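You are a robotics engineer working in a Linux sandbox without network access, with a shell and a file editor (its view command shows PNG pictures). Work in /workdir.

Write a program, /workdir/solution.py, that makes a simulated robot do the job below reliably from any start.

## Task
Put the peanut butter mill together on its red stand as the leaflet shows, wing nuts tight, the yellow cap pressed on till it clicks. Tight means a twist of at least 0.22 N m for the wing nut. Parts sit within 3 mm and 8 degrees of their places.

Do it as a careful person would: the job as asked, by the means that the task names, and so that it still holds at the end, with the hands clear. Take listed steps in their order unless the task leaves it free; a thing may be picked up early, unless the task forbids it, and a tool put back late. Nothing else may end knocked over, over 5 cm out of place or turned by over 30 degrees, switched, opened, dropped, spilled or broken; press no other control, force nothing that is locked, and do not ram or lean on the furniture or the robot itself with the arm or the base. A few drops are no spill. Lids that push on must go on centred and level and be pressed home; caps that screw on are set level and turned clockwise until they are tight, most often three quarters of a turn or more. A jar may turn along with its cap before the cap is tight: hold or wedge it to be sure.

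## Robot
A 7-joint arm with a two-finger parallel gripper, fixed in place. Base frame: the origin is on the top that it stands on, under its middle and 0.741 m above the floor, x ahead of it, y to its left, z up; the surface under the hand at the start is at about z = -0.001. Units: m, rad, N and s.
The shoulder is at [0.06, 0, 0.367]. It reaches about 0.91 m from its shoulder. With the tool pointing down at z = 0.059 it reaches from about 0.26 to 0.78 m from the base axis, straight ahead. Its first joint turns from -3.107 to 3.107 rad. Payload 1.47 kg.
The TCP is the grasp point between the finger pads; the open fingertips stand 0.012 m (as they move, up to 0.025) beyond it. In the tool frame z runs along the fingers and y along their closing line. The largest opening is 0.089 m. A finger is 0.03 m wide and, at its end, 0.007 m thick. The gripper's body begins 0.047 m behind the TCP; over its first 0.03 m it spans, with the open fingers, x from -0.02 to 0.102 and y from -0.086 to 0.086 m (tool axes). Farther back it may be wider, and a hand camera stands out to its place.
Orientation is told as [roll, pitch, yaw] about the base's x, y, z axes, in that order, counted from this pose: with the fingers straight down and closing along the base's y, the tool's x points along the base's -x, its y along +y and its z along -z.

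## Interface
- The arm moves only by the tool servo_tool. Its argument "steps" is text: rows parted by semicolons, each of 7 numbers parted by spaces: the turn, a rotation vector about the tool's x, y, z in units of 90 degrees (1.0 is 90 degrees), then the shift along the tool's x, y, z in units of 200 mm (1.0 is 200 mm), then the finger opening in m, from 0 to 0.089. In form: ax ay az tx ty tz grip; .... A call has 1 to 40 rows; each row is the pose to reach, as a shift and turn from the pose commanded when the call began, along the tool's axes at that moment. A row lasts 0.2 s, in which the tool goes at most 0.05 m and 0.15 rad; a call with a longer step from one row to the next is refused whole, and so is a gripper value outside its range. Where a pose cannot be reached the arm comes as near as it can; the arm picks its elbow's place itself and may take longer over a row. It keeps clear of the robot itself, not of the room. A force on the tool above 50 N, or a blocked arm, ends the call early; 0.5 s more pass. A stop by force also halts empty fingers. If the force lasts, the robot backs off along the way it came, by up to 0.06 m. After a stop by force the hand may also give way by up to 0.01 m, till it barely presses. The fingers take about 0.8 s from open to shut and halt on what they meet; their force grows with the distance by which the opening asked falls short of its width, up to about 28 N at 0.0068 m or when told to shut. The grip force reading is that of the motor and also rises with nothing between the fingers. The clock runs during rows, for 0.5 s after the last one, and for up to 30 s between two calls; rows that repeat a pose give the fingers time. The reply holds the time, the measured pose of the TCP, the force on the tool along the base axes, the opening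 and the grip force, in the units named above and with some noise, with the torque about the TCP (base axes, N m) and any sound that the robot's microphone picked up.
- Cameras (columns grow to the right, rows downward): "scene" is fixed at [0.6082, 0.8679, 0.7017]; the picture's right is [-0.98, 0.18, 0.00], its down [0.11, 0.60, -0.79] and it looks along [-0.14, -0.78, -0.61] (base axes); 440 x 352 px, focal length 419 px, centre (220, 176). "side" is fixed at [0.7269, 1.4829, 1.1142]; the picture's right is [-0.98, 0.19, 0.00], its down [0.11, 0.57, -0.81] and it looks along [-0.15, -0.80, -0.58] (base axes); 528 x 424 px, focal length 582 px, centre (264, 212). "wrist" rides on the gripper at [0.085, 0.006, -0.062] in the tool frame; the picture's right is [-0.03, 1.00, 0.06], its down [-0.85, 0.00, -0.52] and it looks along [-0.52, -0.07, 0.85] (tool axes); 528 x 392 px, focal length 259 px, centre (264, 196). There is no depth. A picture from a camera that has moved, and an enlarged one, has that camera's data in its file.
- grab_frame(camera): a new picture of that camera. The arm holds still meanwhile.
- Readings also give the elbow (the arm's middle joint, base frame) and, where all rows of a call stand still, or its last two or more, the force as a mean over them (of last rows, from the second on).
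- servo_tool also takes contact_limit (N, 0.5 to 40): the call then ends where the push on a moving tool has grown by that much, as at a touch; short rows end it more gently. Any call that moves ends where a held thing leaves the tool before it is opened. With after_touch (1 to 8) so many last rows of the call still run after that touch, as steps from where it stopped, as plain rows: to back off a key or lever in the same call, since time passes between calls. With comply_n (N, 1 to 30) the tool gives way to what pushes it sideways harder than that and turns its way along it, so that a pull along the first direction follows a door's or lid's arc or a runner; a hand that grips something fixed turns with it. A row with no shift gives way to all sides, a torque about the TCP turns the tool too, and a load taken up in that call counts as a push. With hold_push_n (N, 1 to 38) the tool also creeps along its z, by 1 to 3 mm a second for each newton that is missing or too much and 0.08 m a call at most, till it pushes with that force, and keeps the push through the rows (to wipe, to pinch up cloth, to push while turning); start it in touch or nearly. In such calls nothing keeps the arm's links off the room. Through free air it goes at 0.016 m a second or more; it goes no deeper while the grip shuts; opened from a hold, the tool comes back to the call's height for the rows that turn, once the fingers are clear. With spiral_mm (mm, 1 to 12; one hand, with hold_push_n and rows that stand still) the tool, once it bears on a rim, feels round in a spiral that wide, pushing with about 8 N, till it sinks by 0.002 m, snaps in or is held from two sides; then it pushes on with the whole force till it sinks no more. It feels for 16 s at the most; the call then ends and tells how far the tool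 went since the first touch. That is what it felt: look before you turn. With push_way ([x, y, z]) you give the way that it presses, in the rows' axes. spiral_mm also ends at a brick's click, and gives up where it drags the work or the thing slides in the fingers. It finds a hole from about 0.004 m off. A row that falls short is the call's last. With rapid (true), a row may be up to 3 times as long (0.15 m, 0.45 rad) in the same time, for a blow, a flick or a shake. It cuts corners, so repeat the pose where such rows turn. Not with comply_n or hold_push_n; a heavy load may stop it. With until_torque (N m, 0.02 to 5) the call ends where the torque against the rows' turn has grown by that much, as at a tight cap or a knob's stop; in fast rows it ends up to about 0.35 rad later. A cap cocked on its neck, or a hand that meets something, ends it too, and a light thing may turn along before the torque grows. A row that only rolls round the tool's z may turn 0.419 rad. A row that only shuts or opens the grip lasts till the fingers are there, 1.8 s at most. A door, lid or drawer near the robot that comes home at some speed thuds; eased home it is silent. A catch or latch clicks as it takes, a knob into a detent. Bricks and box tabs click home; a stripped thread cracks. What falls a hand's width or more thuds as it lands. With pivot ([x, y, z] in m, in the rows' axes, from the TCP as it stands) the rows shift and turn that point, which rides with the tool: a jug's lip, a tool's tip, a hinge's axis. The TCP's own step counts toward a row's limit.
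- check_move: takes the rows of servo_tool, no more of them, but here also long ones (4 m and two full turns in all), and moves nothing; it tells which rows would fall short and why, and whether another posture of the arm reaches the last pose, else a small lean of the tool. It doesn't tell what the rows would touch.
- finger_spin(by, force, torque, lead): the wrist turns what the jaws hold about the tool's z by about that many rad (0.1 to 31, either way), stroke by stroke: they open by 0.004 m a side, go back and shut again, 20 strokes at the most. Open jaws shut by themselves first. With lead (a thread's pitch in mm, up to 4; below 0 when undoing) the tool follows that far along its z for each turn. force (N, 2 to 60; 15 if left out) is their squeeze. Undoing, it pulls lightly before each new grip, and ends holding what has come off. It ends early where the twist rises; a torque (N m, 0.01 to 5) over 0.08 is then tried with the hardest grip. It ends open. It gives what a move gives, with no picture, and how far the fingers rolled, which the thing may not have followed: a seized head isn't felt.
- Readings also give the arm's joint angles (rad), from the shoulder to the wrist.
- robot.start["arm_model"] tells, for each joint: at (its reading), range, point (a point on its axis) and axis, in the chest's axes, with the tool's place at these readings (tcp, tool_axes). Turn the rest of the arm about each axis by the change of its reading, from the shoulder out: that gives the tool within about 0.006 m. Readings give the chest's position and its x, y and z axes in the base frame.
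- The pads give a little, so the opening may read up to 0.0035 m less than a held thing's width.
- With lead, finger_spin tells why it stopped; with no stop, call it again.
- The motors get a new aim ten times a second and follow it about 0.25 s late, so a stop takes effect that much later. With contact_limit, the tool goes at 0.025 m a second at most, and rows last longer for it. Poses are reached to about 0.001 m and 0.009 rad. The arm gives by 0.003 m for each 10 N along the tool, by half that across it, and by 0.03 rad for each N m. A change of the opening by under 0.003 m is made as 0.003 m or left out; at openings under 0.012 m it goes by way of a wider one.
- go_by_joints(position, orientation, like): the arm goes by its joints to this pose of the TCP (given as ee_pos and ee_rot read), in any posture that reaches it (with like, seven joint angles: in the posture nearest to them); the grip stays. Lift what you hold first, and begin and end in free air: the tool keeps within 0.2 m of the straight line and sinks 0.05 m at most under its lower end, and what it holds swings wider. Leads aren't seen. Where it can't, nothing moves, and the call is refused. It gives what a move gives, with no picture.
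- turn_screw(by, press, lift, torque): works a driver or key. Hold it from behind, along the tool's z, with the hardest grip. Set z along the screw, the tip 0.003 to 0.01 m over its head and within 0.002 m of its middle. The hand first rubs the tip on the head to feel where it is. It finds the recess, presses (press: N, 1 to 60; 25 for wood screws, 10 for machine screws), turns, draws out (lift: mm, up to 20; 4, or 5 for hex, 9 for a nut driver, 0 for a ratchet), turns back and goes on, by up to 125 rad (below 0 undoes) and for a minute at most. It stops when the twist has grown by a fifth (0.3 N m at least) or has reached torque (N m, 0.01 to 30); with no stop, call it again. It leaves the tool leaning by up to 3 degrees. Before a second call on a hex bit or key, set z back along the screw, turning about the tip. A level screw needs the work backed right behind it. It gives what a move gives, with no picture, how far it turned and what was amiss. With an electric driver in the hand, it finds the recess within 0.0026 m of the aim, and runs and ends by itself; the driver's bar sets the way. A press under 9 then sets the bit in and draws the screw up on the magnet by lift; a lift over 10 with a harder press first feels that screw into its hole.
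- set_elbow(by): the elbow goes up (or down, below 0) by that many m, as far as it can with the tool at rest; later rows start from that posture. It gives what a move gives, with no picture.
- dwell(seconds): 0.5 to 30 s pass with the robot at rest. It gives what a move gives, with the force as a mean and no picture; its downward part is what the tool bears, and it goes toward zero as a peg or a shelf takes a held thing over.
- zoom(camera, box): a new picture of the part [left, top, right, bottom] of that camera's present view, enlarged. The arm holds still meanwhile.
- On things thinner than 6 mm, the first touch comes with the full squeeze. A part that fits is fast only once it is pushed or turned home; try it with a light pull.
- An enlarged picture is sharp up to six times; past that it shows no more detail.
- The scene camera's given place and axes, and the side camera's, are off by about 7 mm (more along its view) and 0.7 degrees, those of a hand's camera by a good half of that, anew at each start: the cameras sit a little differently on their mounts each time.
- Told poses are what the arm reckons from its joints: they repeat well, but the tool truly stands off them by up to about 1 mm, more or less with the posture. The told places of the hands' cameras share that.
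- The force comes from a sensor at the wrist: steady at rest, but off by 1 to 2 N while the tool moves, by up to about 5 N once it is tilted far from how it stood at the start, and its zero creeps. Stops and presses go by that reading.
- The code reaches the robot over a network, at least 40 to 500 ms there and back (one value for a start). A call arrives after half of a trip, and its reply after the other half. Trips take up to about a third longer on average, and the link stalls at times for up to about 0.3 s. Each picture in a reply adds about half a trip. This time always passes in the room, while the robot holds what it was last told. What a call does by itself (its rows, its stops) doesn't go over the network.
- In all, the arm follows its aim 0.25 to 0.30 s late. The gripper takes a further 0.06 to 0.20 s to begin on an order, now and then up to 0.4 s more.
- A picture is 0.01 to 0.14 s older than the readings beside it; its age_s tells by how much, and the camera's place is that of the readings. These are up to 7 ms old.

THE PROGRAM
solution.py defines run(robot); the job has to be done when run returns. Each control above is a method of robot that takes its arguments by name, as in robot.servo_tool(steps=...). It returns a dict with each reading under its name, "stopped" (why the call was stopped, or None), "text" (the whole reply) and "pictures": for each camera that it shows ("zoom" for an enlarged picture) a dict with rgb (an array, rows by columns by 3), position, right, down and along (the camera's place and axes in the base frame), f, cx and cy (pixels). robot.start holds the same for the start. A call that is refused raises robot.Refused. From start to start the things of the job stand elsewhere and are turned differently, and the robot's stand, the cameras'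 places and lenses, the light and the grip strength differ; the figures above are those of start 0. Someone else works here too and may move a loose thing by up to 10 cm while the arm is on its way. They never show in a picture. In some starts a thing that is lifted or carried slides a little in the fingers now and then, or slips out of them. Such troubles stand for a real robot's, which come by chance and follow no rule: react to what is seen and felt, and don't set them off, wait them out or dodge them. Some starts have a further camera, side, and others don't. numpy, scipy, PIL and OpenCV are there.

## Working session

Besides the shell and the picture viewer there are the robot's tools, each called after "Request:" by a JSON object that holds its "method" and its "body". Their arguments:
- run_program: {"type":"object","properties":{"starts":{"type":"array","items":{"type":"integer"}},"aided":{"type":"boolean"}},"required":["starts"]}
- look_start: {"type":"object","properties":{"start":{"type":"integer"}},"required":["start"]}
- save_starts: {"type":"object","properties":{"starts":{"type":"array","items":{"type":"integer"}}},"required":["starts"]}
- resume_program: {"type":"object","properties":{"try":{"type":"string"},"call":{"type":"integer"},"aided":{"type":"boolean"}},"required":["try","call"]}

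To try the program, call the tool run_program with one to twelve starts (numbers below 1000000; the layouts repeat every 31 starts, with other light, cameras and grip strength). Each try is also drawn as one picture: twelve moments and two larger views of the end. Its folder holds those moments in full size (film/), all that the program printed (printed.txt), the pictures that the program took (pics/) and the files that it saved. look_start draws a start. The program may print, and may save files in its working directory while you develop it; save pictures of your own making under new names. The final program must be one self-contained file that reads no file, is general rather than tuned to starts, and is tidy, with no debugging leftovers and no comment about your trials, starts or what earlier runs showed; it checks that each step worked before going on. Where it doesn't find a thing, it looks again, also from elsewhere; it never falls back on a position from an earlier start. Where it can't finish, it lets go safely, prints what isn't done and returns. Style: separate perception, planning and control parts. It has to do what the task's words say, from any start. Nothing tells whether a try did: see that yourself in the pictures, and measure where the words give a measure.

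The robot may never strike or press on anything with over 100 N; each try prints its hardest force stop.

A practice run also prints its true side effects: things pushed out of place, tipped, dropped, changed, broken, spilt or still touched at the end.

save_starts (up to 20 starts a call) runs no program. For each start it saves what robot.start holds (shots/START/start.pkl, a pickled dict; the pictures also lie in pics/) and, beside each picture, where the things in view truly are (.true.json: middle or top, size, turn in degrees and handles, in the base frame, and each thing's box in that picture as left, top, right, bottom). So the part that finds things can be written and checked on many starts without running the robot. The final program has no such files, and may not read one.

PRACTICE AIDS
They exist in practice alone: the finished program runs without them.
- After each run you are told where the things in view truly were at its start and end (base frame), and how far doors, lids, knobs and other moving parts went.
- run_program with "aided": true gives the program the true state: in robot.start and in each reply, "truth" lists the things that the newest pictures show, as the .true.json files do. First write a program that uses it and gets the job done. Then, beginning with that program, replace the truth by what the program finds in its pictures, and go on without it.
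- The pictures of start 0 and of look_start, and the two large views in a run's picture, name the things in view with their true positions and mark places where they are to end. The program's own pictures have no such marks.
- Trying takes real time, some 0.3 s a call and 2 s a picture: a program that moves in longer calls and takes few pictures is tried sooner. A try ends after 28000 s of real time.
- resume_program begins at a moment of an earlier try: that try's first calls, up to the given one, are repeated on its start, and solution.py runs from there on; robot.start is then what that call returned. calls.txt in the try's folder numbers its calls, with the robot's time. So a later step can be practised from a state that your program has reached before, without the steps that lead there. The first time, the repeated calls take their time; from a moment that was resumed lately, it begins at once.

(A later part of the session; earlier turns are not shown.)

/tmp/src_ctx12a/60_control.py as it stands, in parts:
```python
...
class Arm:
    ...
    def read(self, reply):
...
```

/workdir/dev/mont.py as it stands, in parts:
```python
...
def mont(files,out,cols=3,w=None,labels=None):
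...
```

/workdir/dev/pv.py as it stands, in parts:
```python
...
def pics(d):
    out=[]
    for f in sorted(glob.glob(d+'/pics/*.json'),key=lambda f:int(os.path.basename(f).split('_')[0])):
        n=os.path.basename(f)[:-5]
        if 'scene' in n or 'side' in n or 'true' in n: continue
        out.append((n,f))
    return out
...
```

```bash
cd /workdir && awk '{print $4}' runs/060_start496/calls.txt | uniq -c | awk '{n+=$1; if(n>52&&n<420) printf "%s:%s%d ", n, substr($2,1,2), $1}'; echo; python - <<'EOF'
exec(open('/workdir/dev/pv.py').read())
P=pics('runs/060_start496'); print([n[:5] for n,f in P[45:65]])
mont([cv2.imread(f[:-4]+'png') for n,f in P[45:65]],'/tmp/f496.png',5,340)
EOF
```

```text
53:se1 54:go1 58:se4 59:go1 60:zo1 64:se4 66:go2 67:se1 69:zo2 73:se4 74:zo1 75:se1 77:go2 78:zo1 82:se4 84:go2 85:se1 87:zo2 91:se4 92:zo1 93:se1 94:go1 95:zo1 99:se4 101:go2 102:se1 104:zo2 107:se3 108:zo1 123:se15 124:zo1 139:se15 140:zo1 149:se9 151:go2 152:se1 153:zo1 158:se5 159:go1 160:zo1 161:go1 162:zo1 166:se4 168:go2 169:se1 171:zo2 174:se3 175:zo1 190:se15 191:zo1 206:se15 207:zo1 216:se9 218:go2 219:se1 220:zo1 227:se7 228:zo1 229:go1 230:zo1 234:se4 236:go2 237:se1 239:zo2 242:se3 243:zo1 258:se15 259:zo1 274:se15 275:zo1 284:se9 286:go2 287:se1 288:zo1 295:se7 296:zo1 297:se1 298:go1 299:gr1 303:zo4 304:go1 305:gr1 309:zo4 310:go1 311:gr1 315:zo4 316:go1 319:zo3 320:go1 323:zo3 324:go1 327:zo3 328:se1 329:go1 330:zo1 334:se4 335:go1 336:se1 337:zo1 341:se4 342:zo1 343:go1 344:zo1 348:se4 352:go4 353:se1 355:zo2 358:se3 359:zo1 374:se15 375:zo1 390:se15 391:zo1 392:se1 397:go5 398:se1 399:zo1 404:se5 405:zo1 406:se1 407:zo1 411:se4 415:go4 416:se1 417:zo1 
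['085_z', '090_z', '100_z', '101_z', '107_z', '110_z', '120_z', '121_z', '125_z', '144_z', '162_z', '176_z', '185_z', '187_z', '196_z', '197_z', '201_z', '219_z', '236_z', '250_z']
```

View /tmp/f496.png

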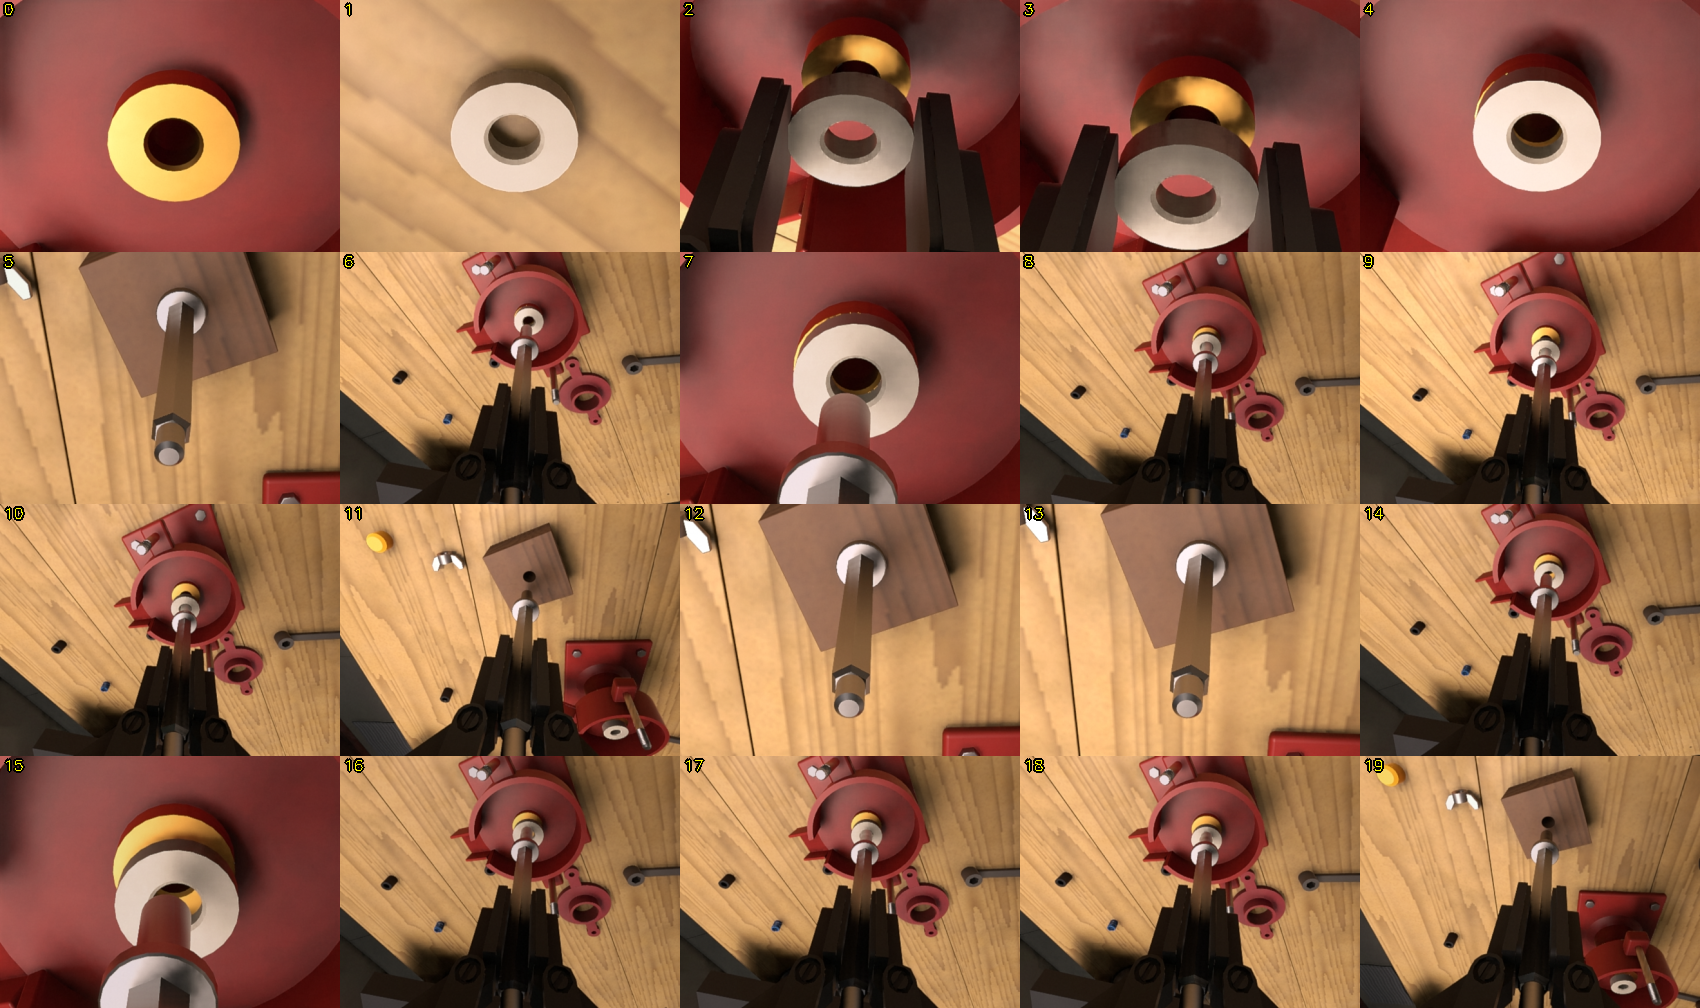

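```bash
cd /workdir; md5sum solution.py; wc -l src/*.py; cat src/70_job.py
```

```text
11810b1970704ec6b4886a5a0ff07107  solution.py
   347 src/10_base.py
   124 src/20_shapes.py
   232 src/30_view.py
   377 src/35_survey.py
    79 src/37_inhand.py
   227 src/50_plan.py
   401 src/52_grasp.py
   114 src/60_control.py
    41 src/62_eye.py
   125 src/64_scout.py
   386 src/66_fitter.py
    93 src/70_job.py
  2546 total
# =============================================================================
# The job
# =============================================================================

ATTEMPTS = 15


class Job:
    """Works through the leaflet's steps."""

    def __init__(self, robot):
        self.arm = Arm(robot)
        self.eye = Eye(robot, self.arm)
        self.scout = Scout(self.arm, self.eye)
        self.hand, self.chosen = None, {}

    def prepare(self):
        self.scene = self.scout.survey()
        self.planner = Planner(self.arm.model, self.scene, self.eye.mount)
        self.hand = Hand(self.arm, self.eye, self.planner)
        self.fitter = Fitter(self.hand)

    def shift(self, part):
        """Moves a part to a better place or posture on the table; tells whether there was one."""
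        plan = self.hand.approach(part, lambda: self.planner.to_table(part))
        if plan:
            self.hand.take(part, plan)
            self.hand.set_down()
        return plan is not None

    def make_room(self, part):
        """Before a part is fitted, moves away the other ones that the growing mill would box in."""
        for other in self.planner.loose_parts() if part.body else ():
            if other is not part and self.planner.gets_boxed_in(other):
                self.shift(other)

    def place(self, part, step):
        """Brings a part to the step's seat, by way of the table if it needs another grip."""
        hand, planner = self.hand, self.planner
        if not part.body:
            self.scout.search(planner, part, step)
            if part.fitted:
                return
        for _ in range(6):
            if plan := hand.approach(part, lambda: planner.to_seat(part, step)):
                hand.take(part, plan)
                self.fitter.insert(step)
                return
            if not any(self.shift(other) for other in (part, *planner.neighbours(part))):
                break
        self.scene.forget(part)
        raise Setback(f"there is no way to take the {part.kind.name}")

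    def do(self, step):
        """Does what is left of a step; once begun, it keeps to the same one of two like parts."""
        if step not in self.chosen:
            self.chosen[step] = min(self.scene.of_kind(step.kind), key=lambda part: (part.fitted, not part.body))
        part = self.chosen[step]
        if not part.fitted:
            self.make_room(part)
            self.place(part, step)
        if step.kind is NUT:
            self.fitter.tighten(part)
        if step.kind is CAP:
            self.fitter.straighten(self.scene.of_kind(CRANK)[0])
            self.fitter.press(part)

    def withdraw(self):
        """Leaves the hand empty and well clear of everything."""
        self.hand.recover()
        self.arm.move(self.arm.aim.shifted(0.1 * Z))
        self.arm.grip(FULL_OPENING)

    def persist(self, action, *arguments):
        """Tries an action until it works; tells whether it did."""
        for attempt in range(ATTEMPTS):
            try:
                if attempt and self.hand:
                    self.hand.recover()
                action(*arguments)
                return True
            except Setback as setback:
                print(f"Setback: {setback}.")
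        return False


def run(robot):
    job, left = Job(robot), list(STEPS)
    if job.persist(job.prepare):
        while left and job.persist(job.do, left[0]):
            left.pop(0)
        job.persist(job.withdraw)
    print("Not done: " + ", ".join(step.kind.name for step in left) if left else "The mill is put together.")
```

```bash
cd /workdir; cat src/66_fitter.py
```

```text
class Hand:
    """Takes parts, carries them and sets them down."""

    def __init__(self, arm, eye, planner):
        self.arm, self.eye, self.planner, self.scene = arm, eye, planner, planner.scene
        self.part = self.plan = self.load = None

    @property
    def held(self):
        """The held part's body, where it is now."""
        return self.load.at(self.arm.tool @ self.load.pose)

    @property
    def has_lost_load(self):
        return self.load and not self.arm.is_holding

    def check(self, arrived):
        if self.has_lost_load:
            raise Setback(f"the {self.part.kind.name} slipped out of the fingers")
        if not arrived:
            raise Setback("the arm did not get through")

    def go(self, pose):
        distance, angle = self.arm.aim.apart(pose)
        if distance < 0.012 and angle < 0.06:
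            arrived = self.arm.move(pose)
        else:
            arrived = self.arm.travel(pose, self.planner.room(self.part), self.load)
        if not (arrived or self.has_lost_load):
            self.planner.failed_poses.append(pose)
        self.check(arrived)

    def approach(self, part, make_plan):
        """Goes over the part and looks at it closely; gives the transfer that suits it, or None."""
        for _ in range(4):
            plan = make_plan()
            if not plan:
                return None
            self.arm.grip(plan.source.opening)
            self.go(plan.source.path[-1])
            before = part.body.pose
            if not self.scene.refit(part, self.eye.close_up(part.body.skin, 0.012)):
                raise Setback(f"the {part.kind.name} is not where it was")
            shift, angle = before.apart(part.body.pose)
            if shift < 4 * MM and angle < 0.05:
                change = part.body.pose @ before.inverse()
                plan.source.path = [change @ pose for pose in plan.source.path]
                return plan
        raise Setback(f"the {part.kind.name} does not keep still")

    def miss(self, part, plan, what):
        """Backs out of a grasp that has failed; after two in a row the part is looked for and taken anew."""
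        grasp, risen, clear = plan.source.path
        self.arm.grip(plan.source.opening)
        self.arm.follow(self.arm.line(risen, clear) if self.arm.tool.p[2] < risen.p[2] else self.arm.line(clear))
        part.misses += 1
        if part.misses % 2 == 0:
            self.planner.failed_poses.append(grasp)
            self.scene.forget(part)
        raise Setback(what)

    def take(self, part, plan):
        arm, (grasp, risen, clear) = self.arm, plan.source.path
        if not (arm.move(risen.blend(clear, 0.25)) and arm.follow(arm.line(risen, grasp) + [grasp], contact_limit=5)):
            self.miss(part, plan, f"the fingers met something over the {part.kind.name}")
        arm.grip(0)
        misfit = abs(arm.width - plan.grip.width * part.body.scale * MM)
        if not arm.is_holding or misfit > 4 * MM and not plan.grip.rough:
            self.miss(part, plan, f"the {part.kind.name} is not between the fingers")
        part.misses = 0
        arm.has_clicked = False
        self.part, self.plan, self.load = part, plan, part.body.at(arm.tool.inverse() @ part.body.pose)
        self.check(arm.follow(arm.line(risen, clear, step=0.015)))

    def look(self, foot=(-np.inf, np.inf)):
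        """Looks how the part lies between the fingers; touch may have told bounds for its foot's height."""
        view = self.eye.close_up(self.held.skin, 0.01)
        body = locate_held(self.held, view, self.scene.bodies(self.part))
        if body:
            sight, z = body.middle - view.pose.p, body.pose.p[2]
            pose = body.pose.shifted(sight / sight[2] * (np.clip(z, *foot) - z))
            self.load = body.at(self.arm.tool.inverse() @ pose)

    def bring(self):
        """Takes the held part to just over where it goes."""
        _, hover, clear = self.plan.target.path
        self.go(clear)
        self.check(self.arm.move(hover, rest=2))
        if not self.plan.grip.rough:
            self.look()

    def aim_for(self, goal):
        """The pose to command so that the held part is at the goal (a pose)."""
        pose, period = self.held.pose, self.part.kind.period
        rotation = between(pose.R[:, 2], goal.R[:, 2])
        if period and self.part.kind is not NUT and goal.tilt < 0.1:
            rotation = turn(Z * wrap(turn_vector(goal.R @ (rotation @ pose.R).T)[2], period)) @ rotation
        axes = rotation @ self.arm.tool.R
        return Pose(goal.p - axes @ self.load.pose.p, axes)

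    @property
    def swing(self):
        """By how much the held part has tipped between the fingers."""
        planned = self.plan.target.path[0].R.T @ self.plan.goal.pose.R[:, 2]
        return norm(planned - self.load.pose.R[:, 2])

    def release(self):
        """Opens, and leaves as planned."""
        arm, (_, risen, clear) = self.arm, self.plan.target.path
        self.part.body = self.held
        self.part = self.load = None
        arm.grip(self.plan.target.opening)
        up = Pose(np.r_[arm.aim.p[:2], max(risen.p[2], arm.aim.p[2])], arm.aim.R)
        self.check(arm.follow(arm.line(up, up.shifted(clear.p - risen.p))))

    def set_down(self):
        """Puts the held part on the table, which rights it if it has tipped between the fingers."""
        arm, part, plan = self.arm, self.part, self.plan
        self.bring()
        aim = self.aim_for(plan.goal.pose) if self.swing < 0.15 else plan.target.path[0]
        self.check(arm.move(Pose(np.r_[aim.p[:2], arm.aim.p[2]], aim.R), rest=1))
        for limit in (1.5, 6, 6):
            if arm.tool.p[2] > aim.p[2] + 2.5 * MM:
                arm.feel(aim.shifted(-2.5 * MM * Z * (plan.grip is not ENDWAYS)), limit, 1 * MM)
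                self.check(True)
        self.release()
        part.body = plan.goal
        if plan.target is not plan.source:
            spot = np.r_[plan.goal.middle[:2], self.scene.table_z]
            part.body = part.kind.resting(spot, plan.goal.pose.R, plan.goal.scale)
            if not self.scene.refit(part, self.eye.close_up(part.body.skin, 0.025), fallen=plan.goal.pose.tilt > 0.1):
                raise Setback(f"the {part.kind.name} did not stay where it was put")

    def recover(self):
        """Gets the hand free after a setback; a part that it still holds is set aside."""
        if self.load and self.arm.is_holding:
            self.rise()
            self.check(True)
            self.plan = self.planner.aside(self.part, self.plan)
            self.set_down()
        elif self.load:
            self.part.body = self.held
            self.scene.forget(self.part)
            self.part = self.load = None
        self.rise()

    def rise(self):
        """Goes straight up until there is room round the hand and what it holds."""
        arm, room = self.arm, self.planner.room(self.part)
        for height in np.arange(0, 0.2, 0.01):
            pose = arm.aim.shifted(height * Z)
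            points = pose.apply(self.load.skin if self.load else fingertip(arm.width) * Z[None])
            if min(room.for_hand(pose, arm.width), room.for_points(points), points[:, 2].min() - room.table_z) > 0.015:
                break
        if height:
            arm.move(pose, 0.01, contact_limit=20)


PROBES = [np.array(probe) for probe in (
    (0, 0), (1, 0), (-1, 0), (0, 1), (0, -1), (1, 1), (-1, -1), (1, -1), (-1, 1), (2, 0), (-2, 0), (0, 2), (0, -2))]
NUT_END = 122.5
NUT_PITCH = 1.25 * MM
WING_OPENING = 14 * MM
TIGHT = 0.29
SLACK = 2.5 * MM
MOST_SWING = 0.25


class Fitter:
    """Puts parts on the mill and makes them fast."""

    def __init__(self, hand):
        self.hand, self.arm, self.eye = hand, hand.arm, hand.eye
        self.planner, self.scene = hand.planner, hand.scene
        self.free_force = np.zeros(3)

    def find_mouth(self, step, goal):
        """The goal's pose, set over the hole, stud or spindle as the camera sees it from here."""
        stand, hand = self.scene.stand, self.hand
        host = self.scene.of_kind(SPINDLE)[0].body if step.entry == SPINDLE_TOP else stand
        view = self.eye.close_up(stand.point(step.x, 0, step.entry), 0.03)
        others = [body for body in self.scene.bodies(hand.part) if body is not host] + [hand.held]
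        return goal.pose.shifted((host.pose.p - stand.pose.p) * [1, 1, 0] + locate_host(host, view, others))

    def ledges(self, step):
        """The heights over the seat at which the part may bear."""
        return (np.array([*step.ledges, step.seat]) - step.seat) * self.scene.scale * MM

    def lower(self, step, seat):
        """Feels down, slowly past the ledges; gives the height over the seat at which the part bears."""
        aim, ledges = self.hand.aim_for(seat), self.ledges(step)
        heights = [self.arm.aim.p[2] - aim.p[2]]
        while heights[-1] > -6 * MM:
            heights.append(heights[-1] - np.clip(np.abs(heights[-1] - ledges).min() / 3, 1 * MM, 5 * MM))
        self.arm.follow([aim.shifted(height * Z) for height in heights[1:]],
                        contact_limit=2.5 if step.kind is NUT else 5)
        self.hand.check(True)
        return self.hand.held.pose.p[2] - seat.p[2]

    def probes(self, step, seat):
        """Poses near the seat to try for a part that bears too early, first the way that it is pushed."""
        push = (self.arm.force - self.free_force)[:2]
        way = unit(push) * (norm(push) > 1.2)
        shifted = [seat.shifted(np.r_[probe, 0] * MM) for probe in sorted(PROBES, key=lambda p: norm(p - way))]
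        twists = (0.07, 0.2, 0.33, 0.46) if step.kind in KEYED else (0.015,) if step.kind is UPPER else ()
        turned = [seat.turned(Z * side * twist) for twist in twists for side in (1, -1)]
        return shifted[:1] + turned[:2] + shifted[1:] + turned[2:]

    def feel_round(self, step, seat):
        """Feels round with a small part that bears too early; gives the pose at which it sank, or None."""
        if self.hand.load.radius > SMALL or not step.rise:
            return None
        before = self.hand.held.pose.p[2]
        self.arm.spiral(5)
        self.hand.check(True)
        foot = self.hand.held.pose.p
        return Pose(np.r_[foot[:2], seat.p[2]], seat.R) if foot[2] < before - 1 * MM else None

    def tap_round(self, step, seat, gap):
        """Lifts a part that bears too early and tries beside; gives the pose at which it sank, or None.

        Where it is caught on a ledge, that tells its height, and it is looked at again.
        """
        arm, hand, ledges = self.arm, self.hand, self.ledges(step)
        ledge, touched, rubs = ledges[np.abs(ledges - gap).argmin()], arm.tool.p[2], self.only_rubs(step, gap)
        for count, other in enumerate(self.probes(step, seat)[:3 if rubs else None]):
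            hand.check(arm.move(Pose(np.r_[arm.aim.p[:2], touched + 2.5 * MM], arm.aim.R), rest=1))
            if abs(ledge - gap) < 0.01 and count % 5 == 0 and not rubs:
                hand.look(seat.p[2] + ledge + arm.tool.p[2] - touched + np.array([-2, 0.7]) * MM)
            if hand.swing > MOST_SWING:
                raise Setback(f"the {hand.part.kind.name} has tipped between the fingers")
            lifted = hand.held.pose.p[2] - seat.p[2]
            hand.check(arm.move(hand.aim_for(other).shifted(lifted * Z), rest=1))
            if self.lower(step, other) < max(SLACK, lifted - 4.5 * MM):
                return other
        return None

    def only_rubs(self, step, gap):
        """Whether a part that bears so high over its seat is past all ledges and nearly down."""
        return gap < min(0.02, self.ledges(step)[-2] - 7 * MM)

    def work_in(self, step, seat):
        """Lowers the held part until it sits, or only rubs a little over its seat; gives that seat, or None."""
        self.free_force = self.arm.force
        slack = np.clip(self.lower(step, seat) - 2 * MM, SLACK, 4 * MM)
        for _ in range(8):
            gap = self.hand.held.pose.p[2] - seat.p[2]
            if gap < slack:
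                return seat
            deeper = self.feel_round(step, seat) or self.tap_round(step, seat, gap)
            if not deeper:
                break
            seat = deeper
        return seat if self.only_rubs(step, gap) else None

    def line_up(self, seat):
        """Turns the held crank, and the spindle with it, to lie along the stand; gives its seat then."""
        twist = Z * wrap(self.scene.stand.pose.yaw - seat.yaw)
        if norm(twist) < 0.05:
            return seat
        arc = [self.arm.aim.turned(share * twist, seat.p) for share in np.linspace(0, 1, 12)]
        self.hand.check(self.arm.follow(arc))
        return seat.turned(twist)

    def straighten(self, crank):
        """Looks whether the fitted crank has turned aside; if so, lines it up again by its handle."""
        arm, hand, scene = self.arm, self.hand, self.scene
        for _ in range(4):
            body = crank.body = locate_turned(crank, self.eye.close_up(crank.body.skin, 0.04), scene.bodies(crank))
            if abs(wrap(body.pose.yaw - scene.stand.pose.yaw)) < 0.08:
                return
            if access := self.planner.from_above(crank, body.point(103, 0, 35), body.pose.yaw + circle(2), 0.045):
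                grasp, _, clear = access.path
                arm.grip(access.opening)
                hand.go(clear)
                hand.check(arm.move(grasp, contact_limit=5))
                arm.grip(0)
                try:
                    crank.body = body.at(self.line_up(body.pose))
                finally:
                    arm.grip(access.opening)
                hand.check(arm.move(arm.aim.shifted(0.07 * Z)))
        print("Not done: the crank does not lie along the stand.")

    def insert(self, step):
        """Puts the held part in its place, lets go, and looks whether it sits."""
        hand, part, goal = self.hand, self.hand.part, self.hand.plan.goal
        hand.bring()
        if hand.swing > MOST_SWING:
            raise Setback(f"the {part.kind.name} has tipped between the fingers")
        seat = self.find_mouth(step, goal)
        over = (step.rise * goal.scale + 5 * MM) * Z
        hand.check(self.arm.move(hand.aim_for(seat).shifted(over), rest=2))
        seat = self.work_in(step, seat)
        if not seat:
            raise Setback(f"the {part.kind.name} does not go down to its seat")
        if step.kind is CRANK:
            seat = self.line_up(seat)
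        hand.release()
        expected = goal.at(seat) if step.kind in (CRANK, CAP) else goal
        self.scene.spot_seated(part, expected, [self.eye.close_up(expected.skin, 0.01)])
        if not part.fitted:
            raise Setback(f"the {part.kind.name} is not seen in its seat")

    def wind(self, angle, step, zero):
        """Turns the gripped nut clockwise by an angle, or till it is tight; tells whether it is."""
        arm, angles = self.arm, np.linspace(0, angle, int(angle / step) + 2)[1:]
        arm.follow([arm.aim.turned(-Z * part) for part in angles], until_torque=0.1)
        twists = [0.1 if arm.stopped else arm.torque[2] - zero]
        while max(twists[-2:]) > 0.07 and min(twists[-2:]) < TIGHT and len(twists) < 12:
            arm.follow([arm.aim.turned(-Z * np.clip(1.4 * (TIGHT + 0.02 - twists[-1]), 0, 0.1))] * 3)
            twists.append(arm.torque[2] - zero)
        return len(twists) > 1 and min(twists[-2:]) >= TIGHT

    def stroke(self, angle, step, zero):
        """Shuts on the wings, winds and opens; tells whether the nut is tight, and how it drew the hand to its axis."""
        arm, free = self.arm, self.arm.tool.p
        try:
            arm.grip(0)
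            if not 2 * MM < arm.width < 6 * MM:
                raise Setback("the wing nut's wings are not between the fingers")
            gripped = arm.tool.p
            return self.wind(angle, step, zero), (gripped + arm.tool.p) / 2 - free
        finally:
            arm.grip(WING_OPENING)

    def tighten(self, nut):
        """Screws a wing nut down by half turns until it is tight."""
        arm, hand, stand = self.arm, self.hand, self.scene.stand
        last = arm.model.bearing(nut.body.pose.p) - np.pi / 2
        lowest = stand.point(0, 0, NUT_END)[2]

        def on_wings(yaw):
            tips = max(nut.body.point(0, 0, 13)[2], stand.point(0, 0, STUD_TOP + 1.5)[2])
            return Pose(np.r_[nut.body.pose.p[:2], tips + fingertip(4 * MM)], leaning(yaw))

        arm.grip(WING_OPENING)
        now = last + (nut.body.pose.yaw - last) % np.pi
        hand.go(on_wings(now).shifted(0.07 * Z))
        self.scene.spot_seated(nut, nut.body, [self.eye.close_up(nut.body.skin, 0.01)])
        if not nut.fitted:
            raise Setback("the wing nut is not on its stud")
        yaw, zeros = last + (nut.body.pose.yaw - last) % np.pi, []
        for _ in range(24):
            back = [on_wings(a).shifted(0.013 * Z) for a in np.linspace(now, yaw, int(abs(yaw - now) / 0.38) + 2)]
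            hand.check(arm.follow(arm.line(back[0]) + back[1:] + [back[-1]] + [on_wings(yaw)] * 2, contact_limit=6))
            zeros.append(arm.torque[2])
            step = 0.26 if nut.body.pose.p[2] > lowest + 2 * MM else 0.1
            tight, drag = self.stroke(yaw - last, step, np.mean(zeros[-6:]))
            sunk = min(NUT_PITCH * stand.scale * (yaw - last) / (2 * np.pi), nut.body.pose.p[2] - lowest)
            nut.body = nut.body.at(Pose(nut.body.pose.p + np.r_[drag[:2], -sunk], turn(Z * arm.tool.yaw)))
            if tight:
                hand.check(arm.move(arm.aim.shifted(0.09 * Z)))
                return
            now, yaw = last + 1 + wrap(arm.aim.yaw - last - 1), last + np.pi
        raise Setback("the wing nut does not get tight")

    def press(self, cap):
        """Presses on the cap with shut fingers, harder and harder, until it clicks.

        The fingers hold the spindle up against the crank's weight, and ease off so that it stays upright.
        """
        arm, hand = self.arm, self.hand
        access = self.planner.from_above(cap, cap.body.point(0, 0, 16), circle(12), 0.0)
        if not access:
            raise Setback("there is no room to press on the cap")
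        top, risen, clear = access.path
        arm.grip(0)
        hand.go(clear)
        hand.check(arm.move(risen.shifted(6 * MM * Z), rest=1))
        if arm.feel(top.shifted(-6 * MM * Z), 3, 1.5 * MM):
            cap.fitted = False
            raise Setback("the cap is not under the fingers")
        upright = self.scene.stand.point(-1.5, 0, SPINDLE_TOP)
        for push in (10, 17, 24, 30, 35, 38):
            if not arm.has_clicked:
                arm.bear(upright, push)
        if not arm.has_clicked:
            arm.feel(arm.aim.shifted(-3 * MM * Z), 7, 0.3 * MM)
        for push in (15, 8, 5, 5):
            arm.bear(upright, push)
        hand.check(arm.follow(arm.line(arm.aim.shifted(0.015 * Z), clear, step=0.01)))
        if not arm.has_clicked:
            raise Setback("the cap has not clicked")
```

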